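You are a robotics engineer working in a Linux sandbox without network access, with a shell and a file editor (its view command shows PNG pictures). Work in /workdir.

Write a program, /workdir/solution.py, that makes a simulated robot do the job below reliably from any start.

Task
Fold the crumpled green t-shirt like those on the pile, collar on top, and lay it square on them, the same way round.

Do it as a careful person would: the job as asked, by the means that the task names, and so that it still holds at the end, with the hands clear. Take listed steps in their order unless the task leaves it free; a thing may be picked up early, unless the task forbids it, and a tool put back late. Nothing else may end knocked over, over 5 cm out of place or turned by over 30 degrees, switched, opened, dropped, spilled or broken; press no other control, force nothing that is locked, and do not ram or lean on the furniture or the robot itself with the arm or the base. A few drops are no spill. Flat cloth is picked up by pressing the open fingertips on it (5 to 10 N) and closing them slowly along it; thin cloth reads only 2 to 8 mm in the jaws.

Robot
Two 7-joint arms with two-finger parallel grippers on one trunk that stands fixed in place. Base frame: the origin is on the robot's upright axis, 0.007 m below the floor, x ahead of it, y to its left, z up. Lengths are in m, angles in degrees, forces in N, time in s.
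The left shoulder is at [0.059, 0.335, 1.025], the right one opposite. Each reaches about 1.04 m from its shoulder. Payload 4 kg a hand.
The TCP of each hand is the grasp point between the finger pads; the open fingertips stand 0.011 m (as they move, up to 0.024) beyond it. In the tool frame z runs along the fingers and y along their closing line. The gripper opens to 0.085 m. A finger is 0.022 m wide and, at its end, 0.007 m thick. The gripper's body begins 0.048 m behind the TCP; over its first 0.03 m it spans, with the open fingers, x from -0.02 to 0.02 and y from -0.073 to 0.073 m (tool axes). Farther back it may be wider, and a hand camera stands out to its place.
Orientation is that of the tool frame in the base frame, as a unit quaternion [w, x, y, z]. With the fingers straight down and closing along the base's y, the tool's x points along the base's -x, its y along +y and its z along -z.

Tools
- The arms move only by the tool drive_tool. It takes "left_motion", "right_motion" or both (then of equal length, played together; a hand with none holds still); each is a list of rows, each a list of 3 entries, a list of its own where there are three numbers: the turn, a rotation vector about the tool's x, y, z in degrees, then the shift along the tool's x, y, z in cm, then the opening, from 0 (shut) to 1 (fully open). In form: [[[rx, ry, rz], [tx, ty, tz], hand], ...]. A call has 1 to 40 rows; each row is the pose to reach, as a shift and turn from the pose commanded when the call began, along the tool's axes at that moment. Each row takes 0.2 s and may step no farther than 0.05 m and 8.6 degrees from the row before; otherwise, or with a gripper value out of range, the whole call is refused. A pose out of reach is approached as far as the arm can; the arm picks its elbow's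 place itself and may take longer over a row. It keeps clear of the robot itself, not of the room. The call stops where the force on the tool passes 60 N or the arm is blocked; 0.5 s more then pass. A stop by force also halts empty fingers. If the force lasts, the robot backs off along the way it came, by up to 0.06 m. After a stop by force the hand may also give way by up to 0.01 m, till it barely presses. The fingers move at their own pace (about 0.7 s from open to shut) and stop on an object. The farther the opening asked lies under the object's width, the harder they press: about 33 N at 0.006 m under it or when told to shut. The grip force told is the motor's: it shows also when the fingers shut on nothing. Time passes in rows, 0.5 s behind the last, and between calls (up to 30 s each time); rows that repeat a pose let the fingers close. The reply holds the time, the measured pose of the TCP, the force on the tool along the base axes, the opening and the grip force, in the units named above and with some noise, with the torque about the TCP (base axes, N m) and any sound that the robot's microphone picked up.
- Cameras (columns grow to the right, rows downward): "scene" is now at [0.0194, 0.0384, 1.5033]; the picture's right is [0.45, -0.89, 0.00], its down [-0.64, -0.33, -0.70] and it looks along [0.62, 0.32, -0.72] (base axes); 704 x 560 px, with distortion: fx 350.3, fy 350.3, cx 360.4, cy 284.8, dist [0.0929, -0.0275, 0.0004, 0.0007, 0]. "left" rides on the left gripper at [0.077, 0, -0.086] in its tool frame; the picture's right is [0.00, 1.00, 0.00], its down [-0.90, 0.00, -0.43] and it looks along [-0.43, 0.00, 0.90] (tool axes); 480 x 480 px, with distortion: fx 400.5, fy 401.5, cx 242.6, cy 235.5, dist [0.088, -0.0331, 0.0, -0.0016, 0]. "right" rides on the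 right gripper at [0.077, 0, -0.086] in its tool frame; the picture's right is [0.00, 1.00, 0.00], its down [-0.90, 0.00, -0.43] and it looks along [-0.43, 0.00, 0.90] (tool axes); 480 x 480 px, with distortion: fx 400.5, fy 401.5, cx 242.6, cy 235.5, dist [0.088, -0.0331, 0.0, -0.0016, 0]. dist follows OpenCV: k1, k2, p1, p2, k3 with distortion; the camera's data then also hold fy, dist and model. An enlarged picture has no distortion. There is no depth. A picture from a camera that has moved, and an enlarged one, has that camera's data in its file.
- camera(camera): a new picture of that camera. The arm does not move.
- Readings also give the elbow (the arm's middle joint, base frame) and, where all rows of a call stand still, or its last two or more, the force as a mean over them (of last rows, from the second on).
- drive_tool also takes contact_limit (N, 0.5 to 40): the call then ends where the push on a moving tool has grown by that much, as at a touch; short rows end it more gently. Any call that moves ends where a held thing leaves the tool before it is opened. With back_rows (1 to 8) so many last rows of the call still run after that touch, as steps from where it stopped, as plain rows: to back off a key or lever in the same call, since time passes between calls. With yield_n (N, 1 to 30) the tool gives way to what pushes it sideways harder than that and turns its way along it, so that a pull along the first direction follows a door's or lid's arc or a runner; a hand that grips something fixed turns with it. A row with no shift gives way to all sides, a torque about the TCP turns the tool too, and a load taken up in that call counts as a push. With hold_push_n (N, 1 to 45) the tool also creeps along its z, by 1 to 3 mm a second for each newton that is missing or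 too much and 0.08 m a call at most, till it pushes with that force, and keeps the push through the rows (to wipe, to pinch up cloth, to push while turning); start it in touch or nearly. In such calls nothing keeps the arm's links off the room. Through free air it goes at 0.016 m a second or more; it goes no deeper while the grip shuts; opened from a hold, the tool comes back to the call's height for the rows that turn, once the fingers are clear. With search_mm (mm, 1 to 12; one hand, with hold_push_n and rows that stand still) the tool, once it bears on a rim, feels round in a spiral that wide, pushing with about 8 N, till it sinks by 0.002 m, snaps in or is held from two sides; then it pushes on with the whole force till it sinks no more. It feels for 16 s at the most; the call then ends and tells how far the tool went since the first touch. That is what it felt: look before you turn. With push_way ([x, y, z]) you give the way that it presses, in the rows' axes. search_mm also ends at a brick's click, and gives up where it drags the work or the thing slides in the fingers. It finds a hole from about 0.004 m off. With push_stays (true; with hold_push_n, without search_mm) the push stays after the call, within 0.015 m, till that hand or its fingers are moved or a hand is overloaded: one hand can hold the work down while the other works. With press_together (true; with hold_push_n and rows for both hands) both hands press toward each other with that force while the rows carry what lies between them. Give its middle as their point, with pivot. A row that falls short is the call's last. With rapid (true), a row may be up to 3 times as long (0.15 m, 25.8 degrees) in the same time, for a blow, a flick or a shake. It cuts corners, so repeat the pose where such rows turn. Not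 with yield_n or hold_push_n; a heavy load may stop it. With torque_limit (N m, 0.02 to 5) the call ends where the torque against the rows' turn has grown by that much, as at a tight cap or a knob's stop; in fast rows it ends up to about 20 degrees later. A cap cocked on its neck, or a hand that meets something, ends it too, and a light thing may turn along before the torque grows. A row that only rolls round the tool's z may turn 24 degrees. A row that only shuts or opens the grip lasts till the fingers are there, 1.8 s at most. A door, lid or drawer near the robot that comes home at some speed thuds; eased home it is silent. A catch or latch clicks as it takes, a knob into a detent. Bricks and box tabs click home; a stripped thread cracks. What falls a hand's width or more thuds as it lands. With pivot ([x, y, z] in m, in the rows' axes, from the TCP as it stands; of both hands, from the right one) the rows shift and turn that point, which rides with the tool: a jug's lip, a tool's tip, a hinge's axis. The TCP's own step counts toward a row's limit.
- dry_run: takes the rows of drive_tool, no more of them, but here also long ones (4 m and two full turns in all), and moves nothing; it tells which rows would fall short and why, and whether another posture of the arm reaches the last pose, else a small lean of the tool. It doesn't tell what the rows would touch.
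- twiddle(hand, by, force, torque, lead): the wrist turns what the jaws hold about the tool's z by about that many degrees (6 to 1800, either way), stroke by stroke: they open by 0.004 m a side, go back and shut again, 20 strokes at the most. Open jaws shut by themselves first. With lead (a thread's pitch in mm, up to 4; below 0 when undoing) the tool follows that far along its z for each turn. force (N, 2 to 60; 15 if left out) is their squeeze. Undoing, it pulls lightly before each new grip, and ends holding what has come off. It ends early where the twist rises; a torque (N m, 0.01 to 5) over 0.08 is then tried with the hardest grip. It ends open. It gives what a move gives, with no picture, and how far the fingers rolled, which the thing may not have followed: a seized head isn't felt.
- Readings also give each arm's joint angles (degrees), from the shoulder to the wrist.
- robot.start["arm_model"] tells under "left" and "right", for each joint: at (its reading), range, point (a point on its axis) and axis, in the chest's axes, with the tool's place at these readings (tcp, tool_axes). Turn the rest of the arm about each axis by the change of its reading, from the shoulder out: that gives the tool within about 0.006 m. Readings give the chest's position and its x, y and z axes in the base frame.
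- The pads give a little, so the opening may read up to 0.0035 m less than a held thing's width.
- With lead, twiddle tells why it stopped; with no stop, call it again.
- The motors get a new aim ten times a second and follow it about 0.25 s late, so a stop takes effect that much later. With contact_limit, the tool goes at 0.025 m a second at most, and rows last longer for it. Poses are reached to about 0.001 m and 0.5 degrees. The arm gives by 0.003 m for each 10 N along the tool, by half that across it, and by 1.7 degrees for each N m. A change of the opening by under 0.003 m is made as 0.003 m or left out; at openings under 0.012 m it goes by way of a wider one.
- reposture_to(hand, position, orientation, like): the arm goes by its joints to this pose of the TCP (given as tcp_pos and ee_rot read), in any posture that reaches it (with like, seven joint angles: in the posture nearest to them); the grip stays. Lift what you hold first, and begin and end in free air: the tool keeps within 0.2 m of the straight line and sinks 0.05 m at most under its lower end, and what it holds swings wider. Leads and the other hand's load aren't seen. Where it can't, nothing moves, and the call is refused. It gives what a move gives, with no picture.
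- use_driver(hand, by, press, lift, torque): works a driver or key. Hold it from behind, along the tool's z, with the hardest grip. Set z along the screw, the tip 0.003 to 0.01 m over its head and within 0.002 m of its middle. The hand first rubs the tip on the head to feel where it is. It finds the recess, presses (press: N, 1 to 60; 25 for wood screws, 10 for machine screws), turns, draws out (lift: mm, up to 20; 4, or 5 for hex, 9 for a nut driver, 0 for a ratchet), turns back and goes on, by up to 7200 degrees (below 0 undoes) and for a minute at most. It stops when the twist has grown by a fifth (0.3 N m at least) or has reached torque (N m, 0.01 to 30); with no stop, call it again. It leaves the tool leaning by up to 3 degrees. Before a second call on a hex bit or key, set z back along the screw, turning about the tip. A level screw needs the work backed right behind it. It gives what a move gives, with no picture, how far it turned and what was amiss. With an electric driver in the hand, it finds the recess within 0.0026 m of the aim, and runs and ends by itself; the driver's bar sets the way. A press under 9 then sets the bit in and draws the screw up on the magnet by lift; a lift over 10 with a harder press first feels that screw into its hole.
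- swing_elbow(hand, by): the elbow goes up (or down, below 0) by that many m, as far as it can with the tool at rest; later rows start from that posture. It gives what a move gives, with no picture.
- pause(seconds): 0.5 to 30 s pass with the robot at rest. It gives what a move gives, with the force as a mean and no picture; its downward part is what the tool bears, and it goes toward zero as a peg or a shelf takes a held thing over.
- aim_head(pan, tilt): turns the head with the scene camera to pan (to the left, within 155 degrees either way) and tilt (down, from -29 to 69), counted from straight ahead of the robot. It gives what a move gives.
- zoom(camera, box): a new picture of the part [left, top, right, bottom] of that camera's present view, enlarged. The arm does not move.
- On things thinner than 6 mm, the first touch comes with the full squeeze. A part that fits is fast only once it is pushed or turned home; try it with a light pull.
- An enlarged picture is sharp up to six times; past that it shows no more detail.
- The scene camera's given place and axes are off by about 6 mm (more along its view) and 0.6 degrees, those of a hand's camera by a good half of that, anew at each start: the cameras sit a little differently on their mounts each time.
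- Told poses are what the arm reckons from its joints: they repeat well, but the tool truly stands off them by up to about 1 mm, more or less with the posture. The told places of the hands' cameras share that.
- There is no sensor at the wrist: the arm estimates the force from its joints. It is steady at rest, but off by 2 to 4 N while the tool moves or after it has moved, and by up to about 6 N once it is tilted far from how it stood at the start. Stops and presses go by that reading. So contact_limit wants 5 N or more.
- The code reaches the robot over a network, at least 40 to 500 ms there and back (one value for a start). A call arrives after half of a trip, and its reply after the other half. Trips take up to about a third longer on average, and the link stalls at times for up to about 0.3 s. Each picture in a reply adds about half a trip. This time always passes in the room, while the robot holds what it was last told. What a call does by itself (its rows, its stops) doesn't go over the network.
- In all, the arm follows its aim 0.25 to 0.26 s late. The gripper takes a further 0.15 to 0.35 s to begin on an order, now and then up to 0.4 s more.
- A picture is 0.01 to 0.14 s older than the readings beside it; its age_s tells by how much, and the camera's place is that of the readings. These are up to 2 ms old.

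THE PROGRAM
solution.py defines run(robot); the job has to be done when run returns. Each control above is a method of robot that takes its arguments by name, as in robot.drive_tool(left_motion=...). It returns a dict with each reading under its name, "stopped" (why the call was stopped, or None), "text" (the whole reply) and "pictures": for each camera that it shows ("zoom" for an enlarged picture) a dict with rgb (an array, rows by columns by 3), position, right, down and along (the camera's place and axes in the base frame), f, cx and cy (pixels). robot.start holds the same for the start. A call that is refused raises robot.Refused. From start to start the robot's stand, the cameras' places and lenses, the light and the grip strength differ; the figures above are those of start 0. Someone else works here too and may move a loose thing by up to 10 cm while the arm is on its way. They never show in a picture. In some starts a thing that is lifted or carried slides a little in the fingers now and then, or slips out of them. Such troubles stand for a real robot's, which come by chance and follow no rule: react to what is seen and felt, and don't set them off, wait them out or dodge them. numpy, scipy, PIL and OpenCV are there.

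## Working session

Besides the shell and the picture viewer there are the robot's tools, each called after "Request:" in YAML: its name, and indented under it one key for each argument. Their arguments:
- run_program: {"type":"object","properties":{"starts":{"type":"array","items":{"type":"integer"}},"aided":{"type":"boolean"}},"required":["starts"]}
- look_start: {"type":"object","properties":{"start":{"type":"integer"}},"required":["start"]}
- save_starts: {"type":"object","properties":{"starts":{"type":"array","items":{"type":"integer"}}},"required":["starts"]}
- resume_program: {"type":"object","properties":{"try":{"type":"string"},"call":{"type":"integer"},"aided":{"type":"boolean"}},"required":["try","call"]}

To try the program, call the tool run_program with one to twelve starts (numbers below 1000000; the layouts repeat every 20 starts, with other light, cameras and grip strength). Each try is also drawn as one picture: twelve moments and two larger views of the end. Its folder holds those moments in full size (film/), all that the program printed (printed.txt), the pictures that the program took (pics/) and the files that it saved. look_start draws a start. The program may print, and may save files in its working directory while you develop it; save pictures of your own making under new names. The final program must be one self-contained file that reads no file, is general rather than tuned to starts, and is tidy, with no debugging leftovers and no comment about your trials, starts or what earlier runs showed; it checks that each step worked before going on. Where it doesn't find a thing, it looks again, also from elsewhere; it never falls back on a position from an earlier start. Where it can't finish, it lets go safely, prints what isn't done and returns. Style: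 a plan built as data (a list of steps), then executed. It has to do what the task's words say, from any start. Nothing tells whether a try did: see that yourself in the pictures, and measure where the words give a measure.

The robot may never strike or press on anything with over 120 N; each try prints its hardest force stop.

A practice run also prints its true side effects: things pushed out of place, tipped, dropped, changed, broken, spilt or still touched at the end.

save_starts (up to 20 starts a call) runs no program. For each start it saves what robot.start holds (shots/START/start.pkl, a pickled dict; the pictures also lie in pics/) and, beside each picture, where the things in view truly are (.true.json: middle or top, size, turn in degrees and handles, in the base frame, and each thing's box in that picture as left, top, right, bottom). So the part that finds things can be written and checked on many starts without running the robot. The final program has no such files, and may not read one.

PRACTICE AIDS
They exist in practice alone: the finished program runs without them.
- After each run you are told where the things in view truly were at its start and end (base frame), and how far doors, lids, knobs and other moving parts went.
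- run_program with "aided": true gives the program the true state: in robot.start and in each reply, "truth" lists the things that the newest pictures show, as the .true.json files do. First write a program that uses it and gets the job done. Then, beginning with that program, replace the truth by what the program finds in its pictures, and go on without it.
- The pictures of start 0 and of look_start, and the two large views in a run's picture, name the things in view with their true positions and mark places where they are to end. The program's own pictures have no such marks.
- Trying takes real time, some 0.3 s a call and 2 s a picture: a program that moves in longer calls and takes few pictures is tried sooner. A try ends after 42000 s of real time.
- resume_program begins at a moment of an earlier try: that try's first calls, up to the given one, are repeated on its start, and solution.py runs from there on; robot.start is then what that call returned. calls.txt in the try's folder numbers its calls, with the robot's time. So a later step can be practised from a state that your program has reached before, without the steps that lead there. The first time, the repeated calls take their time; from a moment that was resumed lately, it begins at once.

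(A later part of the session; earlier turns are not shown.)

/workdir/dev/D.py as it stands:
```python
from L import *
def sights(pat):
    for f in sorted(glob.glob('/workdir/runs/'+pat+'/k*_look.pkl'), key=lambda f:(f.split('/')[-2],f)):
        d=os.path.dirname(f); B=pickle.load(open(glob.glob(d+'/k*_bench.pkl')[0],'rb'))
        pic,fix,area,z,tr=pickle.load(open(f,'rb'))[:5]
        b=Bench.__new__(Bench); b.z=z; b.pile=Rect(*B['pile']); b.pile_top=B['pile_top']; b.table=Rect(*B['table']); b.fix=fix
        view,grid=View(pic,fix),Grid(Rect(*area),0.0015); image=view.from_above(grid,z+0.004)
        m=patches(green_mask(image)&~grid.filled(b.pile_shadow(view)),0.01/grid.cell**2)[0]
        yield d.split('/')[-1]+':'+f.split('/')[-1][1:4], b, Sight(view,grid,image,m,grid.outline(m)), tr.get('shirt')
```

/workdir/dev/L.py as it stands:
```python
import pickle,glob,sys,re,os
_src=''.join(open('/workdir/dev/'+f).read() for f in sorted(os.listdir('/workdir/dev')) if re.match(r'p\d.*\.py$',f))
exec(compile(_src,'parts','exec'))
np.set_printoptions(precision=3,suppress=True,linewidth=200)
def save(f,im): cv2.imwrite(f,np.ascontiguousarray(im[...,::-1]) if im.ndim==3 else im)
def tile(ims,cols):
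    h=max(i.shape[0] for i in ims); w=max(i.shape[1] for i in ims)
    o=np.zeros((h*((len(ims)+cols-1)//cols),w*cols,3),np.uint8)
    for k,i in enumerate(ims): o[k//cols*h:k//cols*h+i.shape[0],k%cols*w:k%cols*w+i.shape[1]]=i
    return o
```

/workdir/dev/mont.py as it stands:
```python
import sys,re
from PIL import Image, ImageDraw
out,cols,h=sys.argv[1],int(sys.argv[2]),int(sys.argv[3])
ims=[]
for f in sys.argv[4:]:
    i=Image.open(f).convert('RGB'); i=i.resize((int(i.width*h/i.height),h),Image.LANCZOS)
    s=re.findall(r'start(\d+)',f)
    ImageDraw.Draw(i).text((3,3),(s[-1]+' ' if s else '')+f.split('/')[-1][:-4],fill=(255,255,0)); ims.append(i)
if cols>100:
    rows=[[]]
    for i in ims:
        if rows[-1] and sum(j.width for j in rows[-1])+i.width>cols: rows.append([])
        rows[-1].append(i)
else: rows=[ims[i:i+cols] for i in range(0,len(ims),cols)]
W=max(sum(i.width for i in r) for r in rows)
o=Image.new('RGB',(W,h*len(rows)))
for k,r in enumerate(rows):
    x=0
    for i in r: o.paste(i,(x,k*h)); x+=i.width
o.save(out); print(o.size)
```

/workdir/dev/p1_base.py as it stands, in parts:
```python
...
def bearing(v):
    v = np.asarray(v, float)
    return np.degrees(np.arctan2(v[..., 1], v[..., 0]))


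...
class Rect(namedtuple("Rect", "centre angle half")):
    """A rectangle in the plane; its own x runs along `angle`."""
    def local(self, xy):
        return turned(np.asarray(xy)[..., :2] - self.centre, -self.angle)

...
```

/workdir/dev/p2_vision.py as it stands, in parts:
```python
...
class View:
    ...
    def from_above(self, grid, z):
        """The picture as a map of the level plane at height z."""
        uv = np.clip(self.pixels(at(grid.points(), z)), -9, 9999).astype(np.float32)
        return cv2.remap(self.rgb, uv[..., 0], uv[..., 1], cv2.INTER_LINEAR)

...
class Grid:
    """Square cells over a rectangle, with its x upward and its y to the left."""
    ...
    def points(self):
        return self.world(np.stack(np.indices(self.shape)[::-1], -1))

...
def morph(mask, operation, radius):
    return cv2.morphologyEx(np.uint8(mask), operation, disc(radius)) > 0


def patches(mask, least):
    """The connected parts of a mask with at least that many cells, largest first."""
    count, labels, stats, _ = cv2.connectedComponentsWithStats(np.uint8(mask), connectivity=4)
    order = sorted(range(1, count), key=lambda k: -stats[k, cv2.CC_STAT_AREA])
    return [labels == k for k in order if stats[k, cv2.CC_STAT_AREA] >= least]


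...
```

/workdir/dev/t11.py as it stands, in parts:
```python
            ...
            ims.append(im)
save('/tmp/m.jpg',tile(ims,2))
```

```bash
cd /workdir/dev; cat > t8.py <<'E'
from D import *
def find_print(grid, image, cloth):
    """The frame of the white lettering on cloth, either way round, and its area; None if none shows."""
    colour = np.float32(image) / np.median(image[cloth], 0)
    white = (colour[..., 0] > 2.0) & (colour[..., 2] > 1.55) & (colour[..., 0] > 1.25 * colour[..., 1])
    white &= morph(ndimage.binary_fill_holes(morph(cloth, cv2.MORPH_CLOSE, 0.01 / grid.cell)), cv2.MORPH_ERODE, 0.004 / grid.cell)
    groups = patches(morph(white, cv2.MORPH_DILATE, 0.012 / grid.cell), 1)
    spots = grid.points()[max((white & group for group in groups), key=np.sum, default=white)]
    if len(spots) * grid.cell ** 2 < 0.3e-4:
        return None
    spread, axes = np.linalg.eigh(np.cov(spots.T))
    return Rect(spots.mean(0), float(bearing(axes[:, 0])), np.sqrt(spread)), len(spots) * grid.cell ** 2
ims=[]
for n,b,s,t in sights('012_*'):
    r=find_print(s.grid,s.image,s.mask)
    if r:
        p,a=r; 
        if p.local(np.array(t['neck']))[0]<0: p=p._replace(angle=p.angle+180)
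        print(n,'area %.1f'%(a*1e4),'neck rel',p.local(np.array(t['neck'])),'sd',p.half)
        if a<15e-4:
            g=Grid(Rect(p.centre,b.table.angle,np.array([.1,.1])),.001); im=s.view.from_above(g,b.z+.004); cv2.putText(im,n[4:]+' %.1f'%(a*1e4),(2,15),0,.5,(255,255,0),1); ims.append(im)
save('/tmp/m.jpg',tile(ims,8))
E
python t8.py
```

```text
012_start0:054 area 17.4 neck rel [ 0.089 -0.018] sd [0.007 0.032]
012_start0:066 area 25.7 neck rel [ 0.09  -0.021] sd [0.014 0.034]
012_start0:076 area 25.9 neck rel [ 0.094 -0.008] sd [0.014 0.031]
012_start0:086 area 29.7 neck rel [ 0.093 -0.015] sd [0.015 0.034]
012_start1:030 area 12.1 neck rel [0.042 0.01 ] sd [0.005 0.028]
012_start1:048 area 24.6 neck rel [ 0.097 -0.005] sd [0.014 0.031]
012_start1:057 area 24.2 neck rel [ 0.101 -0.007] sd [0.014 0.031]
012_start1:066 area 24.4 neck rel [ 0.106 -0.007] sd [0.014 0.031]
012_start1:075 area 28.2 neck rel [0.103 0.008] sd [0.015 0.033]
012_start1:084 area 26.7 neck rel [ 0.1   -0.005] sd [0.014 0.039]
012_start10:023 area 16.7 neck rel [0.044 0.033] sd [0.014 0.018]
012_start10:048 area 22.0 neck rel [ 0.103 -0.006] sd [0.014 0.031]
012_start10:057 area 21.4 neck rel [ 0.105 -0.009] sd [0.014 0.029]
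012_start10:066 area 23.3 neck rel [ 0.111 -0.002] sd [0.014 0.03 ]
012_start10:076 area 23.9 neck rel [0.103 0.006] sd [0.014 0.031]
012_start10:086 area 25.4 neck rel [0.108 0.011] sd [0.015 0.029]
012_start12:078 area 0.5 neck rel [ 0.106 -0.035] sd [0.001 0.016]
012_start13:024 area 1.1 neck rel [ 0.063 -0.112] sd [0.004 0.017]
012_start13:049 area 22.4 neck rel [0.095 0.002] sd [0.014 0.031]
012_start14:023 area 2.0 neck rel [0.055 0.062] sd [0.006 0.016]
012_start14:057 area 23.2 neck rel [ 0.101 -0.005] sd [0.013 0.032]
012_start14:066 area 18.0 neck rel [ 0.096 -0.037] sd [0.015 0.022]
012_start14:075 area 16.6 neck rel [ 0.101 -0.014] sd [0.014 0.025]
012_start15:030 area 0.9 neck rel [0.103 0.031] sd [0.001 0.016]
012_start15:048 area 20.3 neck rel [0.069 0.009] sd [0.013 0.03 ]
012_start15:057 area 11.9 neck rel [0.045 0.003] sd [0.014 0.036]
012_start15:066 area 7.2 neck rel [ 0.027 -0.016] sd [0.012 0.032]
012_start19:037 area 0.3 neck rel [0.121 0.035] sd [0.001 0.007]
012_start19:047 area 1.4 neck rel [0.118 0.036] sd [0.001 0.017]
012_start19:070 area 1.3 neck rel [0.04  0.221] sd [0.002 0.011]
012_start19:098 area 1.4 neck rel [0.057 0.207] sd [0.001 0.022]
012_start19:105 area 0.3 neck rel [0.111 0.051] sd [0.001 0.015]
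012_start19:121 area 3.8 neck rel [ 0.023 -0.045] sd [0.004 0.01 ]
012_start2:023 area 1.2 neck rel [0.03  0.075] sd [0.004 0.013]
012_start2:039 area 1.1 neck rel [ 0.082 -0.011] sd [0.001 0.014]
012_start2:048 area 18.9 neck rel [ 0.084 -0.011] sd [0.009 0.032]
012_start2:057 area 22.8 neck rel [ 0.096 -0.002] sd [0.01  0.031]
012_start2:067 area 4.3 neck rel [0.107 0.006] sd [0.002 0.023]
012_start2:076 area 22.4 neck rel [ 0.102 -0.005] sd [0.013 0.031]
012_start3:050 area 0.6 neck rel [0.08  0.099] sd [0.002 0.038]
012_start3:090 area 1.6 neck rel [0.053 0.135] sd [0.005 0.012]
012_start5:072 area 28.2 neck rel [ 0.117 -0.009] sd [0.015 0.031]
012_start5:081 area 33.0 neck rel [0.113 0.03 ] sd [0.016 0.036]
012_start5:090 area 28.4 neck rel [0.112 0.022] sd [0.014 0.03 ]
012_start7:018 area 2.9 neck rel [ 0.076 -0.121] sd [0.016 0.037]
012_start7:023 area 2.6 neck rel [0.063 0.077] sd [0.001 0.032]
012_start7:030 area 4.9 neck rel [ 0.052 -0.2  ] sd [0.021 0.03 ]
012_start7:037 area 6.3 neck rel [0.095 0.21 ] sd [0.004 0.034]
012_start7:055 area 24.4 neck rel [ 0.08  -0.041] sd [0.016 0.029]
012_start7:064 area 29.2 neck rel [ 0.085 -0.033] sd [0.016 0.029]
```

View /tmp/m.jpg

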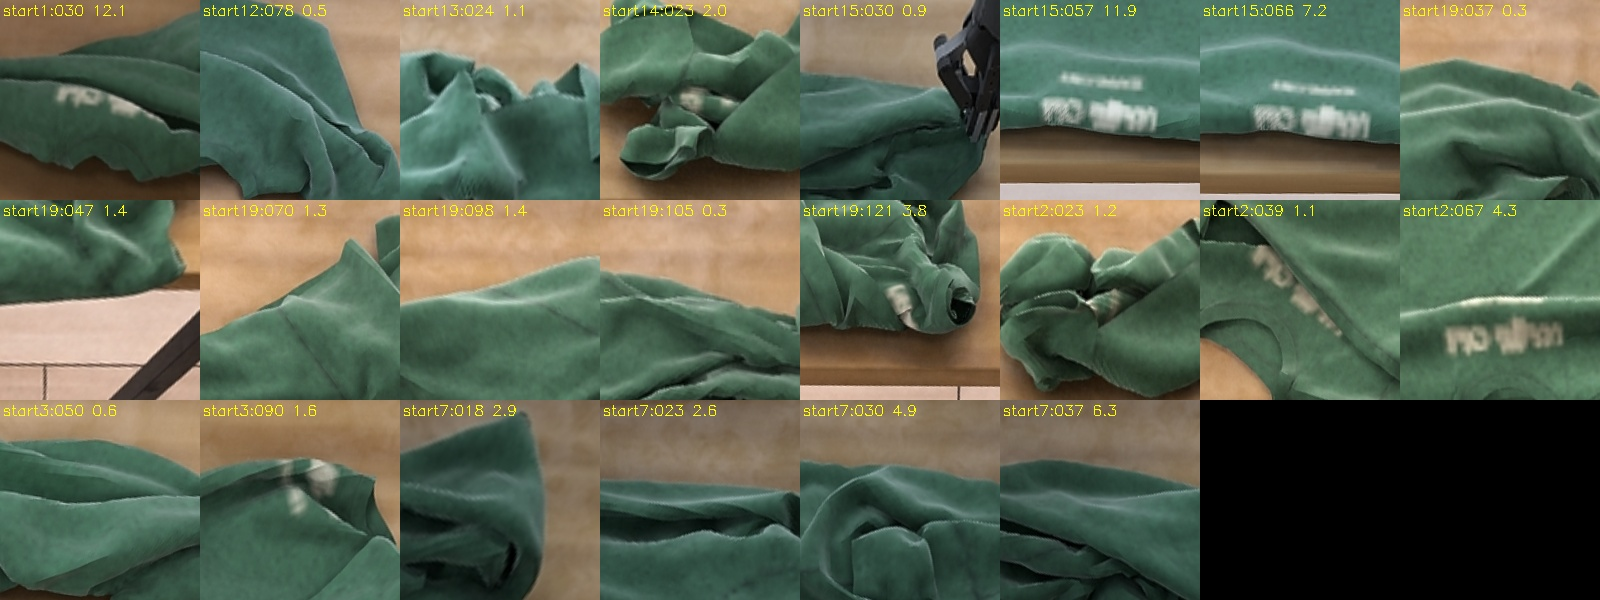

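```bash
cd /workdir/dev; sed -i 's/white = (colour\[..., 0\] > 2.0).*/r, g, b = np.moveaxis(colour, -1, 0); white = (r > 1.5) \& (r > 1.33 * g) \& (b > 0.98 * g) \& ~green_mask0(image)/' t8.py; sed -i '1a def green_mask0(im):\n    r,g,b=np.moveaxis(np.float32(im),-1,0); return g>1.1*r' t8.py; python t8.py | awk '{printf "%s %s|", $1,$3} $3>15{print $0}' | sed 's/012_start//g'
```

```text
0:054 18.9|0:054 area 18.9 neck rel [ 0.093 -0.011] sd [0.013 0.032]
0:066 28.3|0:066 area 28.3 neck rel [ 0.092 -0.019] sd [0.015 0.033]
0:076 29.2|0:076 area 29.2 neck rel [ 0.095 -0.02 ] sd [0.016 0.031]
0:086 28.5|0:086 area 28.5 neck rel [ 0.093 -0.012] sd [0.015 0.034]
1:030 9.6|1:048 23.0|1:048 area 23.0 neck rel [ 0.097 -0.005] sd [0.013 0.031]
1:057 22.6|1:057 area 22.6 neck rel [ 0.1   -0.008] sd [0.014 0.031]
1:066 24.5|1:066 area 24.5 neck rel [ 0.106 -0.007] sd [0.014 0.031]
1:075 29.4|1:075 area 29.4 neck rel [0.103 0.008] sd [0.015 0.033]
1:084 30.6|1:084 area 30.6 neck rel [ 0.101 -0.007] sd [0.015 0.038]
10:023 15.5|10:023 area 15.5 neck rel [0.046 0.029] sd [0.014 0.018]
10:048 21.2|10:048 area 21.2 neck rel [ 0.103 -0.004] sd [0.013 0.031]
10:057 19.0|10:057 area 19.0 neck rel [ 0.104 -0.006] sd [0.013 0.029]
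10:066 22.1|10:066 area 22.1 neck rel [ 0.111 -0.005] sd [0.014 0.03 ]
10:076 23.1|10:076 area 23.1 neck rel [0.101 0.003] sd [0.013 0.032]
10:086 21.0|10:086 area 21.0 neck rel [0.107 0.011] sd [0.014 0.029]
13:049 16.5|13:049 area 16.5 neck rel [0.093 0.002] sd [0.011 0.03 ]
14:023 3.6|14:057 24.5|14:057 area 24.5 neck rel [ 0.103 -0.009] sd [0.014 0.031]
14:066 19.2|14:066 area 19.2 neck rel [ 0.099 -0.029] sd [0.014 0.025]
14:075 21.6|14:075 area 21.6 neck rel [ 0.101 -0.023] sd [0.014 0.029]
15:048 10.8|15:057 10.5|15:066 4.7|19:047 2.0|19:070 0.7|19:121 5.0|2:023 0.9|2:039 9.6|2:048 20.1|2:048 area 20.1 neck rel [ 0.085 -0.014] sd [0.011 0.032]
2:057 21.6|2:057 area 21.6 neck rel [ 0.093 -0.006] sd [0.008 0.032]
2:067 16.8|2:067 area 16.8 neck rel [0.073 0.008] sd [0.012 0.028]
2:076 18.9|2:076 area 18.9 neck rel [ 0.1   -0.004] sd [0.012 0.031]
3:090 2.3|5:037 1.1|5:072 24.4|5:072 area 24.4 neck rel [ 0.116 -0.009] sd [0.014 0.031]
5:081 30.6|5:081 area 30.6 neck rel [0.111 0.029] sd [0.015 0.036]
5:090 24.9|5:090 area 24.9 neck rel [0.111 0.018] sd [0.013 0.03 ]
7:030 0.5|7:037 0.6|7:055 14.0|7:064 14.2|
```

View /tmp/m.jpg

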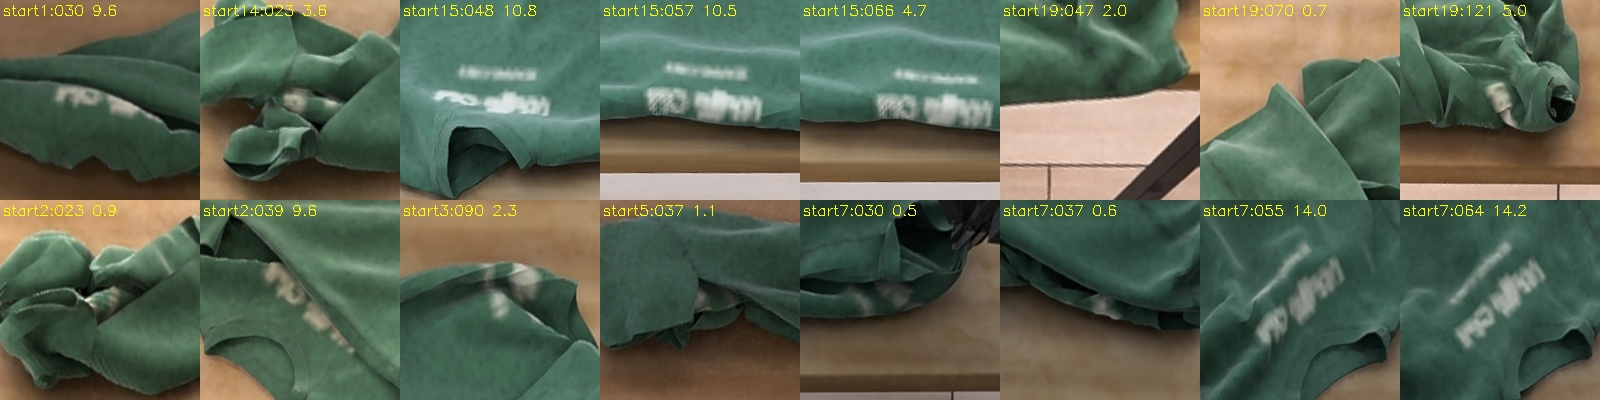

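```bash
cd /workdir/dev; sed -i 's/ & ~green_mask0(image)//' t8.py; python t8.py | awk '{printf "%s %s|", $1,$3}' | sed 's/012_start//g'; echo; sed -i 's/r > 1.33 \* g/r > 1.3 * g/' t8.py;  python t8.py | awk '{printf "%s %s|", $1,$3}' | sed 's/012_start//g'; cd ../runs; python /workdir/dev/mont.py /tmp/m.jpg 2000 230 012_start15/d*.jpg 012_start0/d*.jpg 012_start7/d*.jpg
```

```text
0:054 18.9|0:066 28.3|0:076 29.2|0:086 28.5|1:030 9.6|1:048 23.0|1:057 22.6|1:066 24.5|1:075 29.4|1:084 30.6|10:023 15.5|10:048 21.2|10:057 19.0|10:066 22.1|10:076 23.1|10:086 21.0|13:024 0.3|13:049 22.7|14:023 3.6|14:057 24.5|14:066 19.2|14:075 21.6|15:048 16.9|15:057 17.9|15:066 9.8|19:047 2.0|19:070 0.7|19:121 5.0|2:023 0.9|2:039 9.6|2:048 20.1|2:057 21.6|2:067 16.8|2:076 18.9|3:090 2.8|5:037 1.1|5:072 25.4|5:081 30.6|5:090 24.9|7:030 1.3|7:037 0.8|7:055 23.1|7:064 24.7|
0:054 23.1|0:066 32.5|0:076 33.3|0:086 33.4|1:030 11.1|1:048 26.2|1:057 26.3|1:066 28.0|1:075 32.5|1:084 33.9|10:023 17.8|10:048 25.1|10:057 23.2|10:066 26.2|10:076 26.6|10:086 25.1|13:024 0.7|13:049 26.7|14:023 3.9|14:057 28.0|14:066 22.1|14:075 24.0|15:048 19.8|15:057 20.4|15:066 11.8|19:047 2.0|19:070 0.7|19:121 5.3|2:023 1.6|2:039 10.2|2:048 23.2|2:057 24.7|2:067 19.0|2:076 22.7|3:090 3.5|5:037 1.1|5:072 28.8|5:081 33.9|5:090 28.0|7:023 0.4|7:030 1.3|7:037 0.8|7:055 25.9|7:064 27.9|(1845, 1380)
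```

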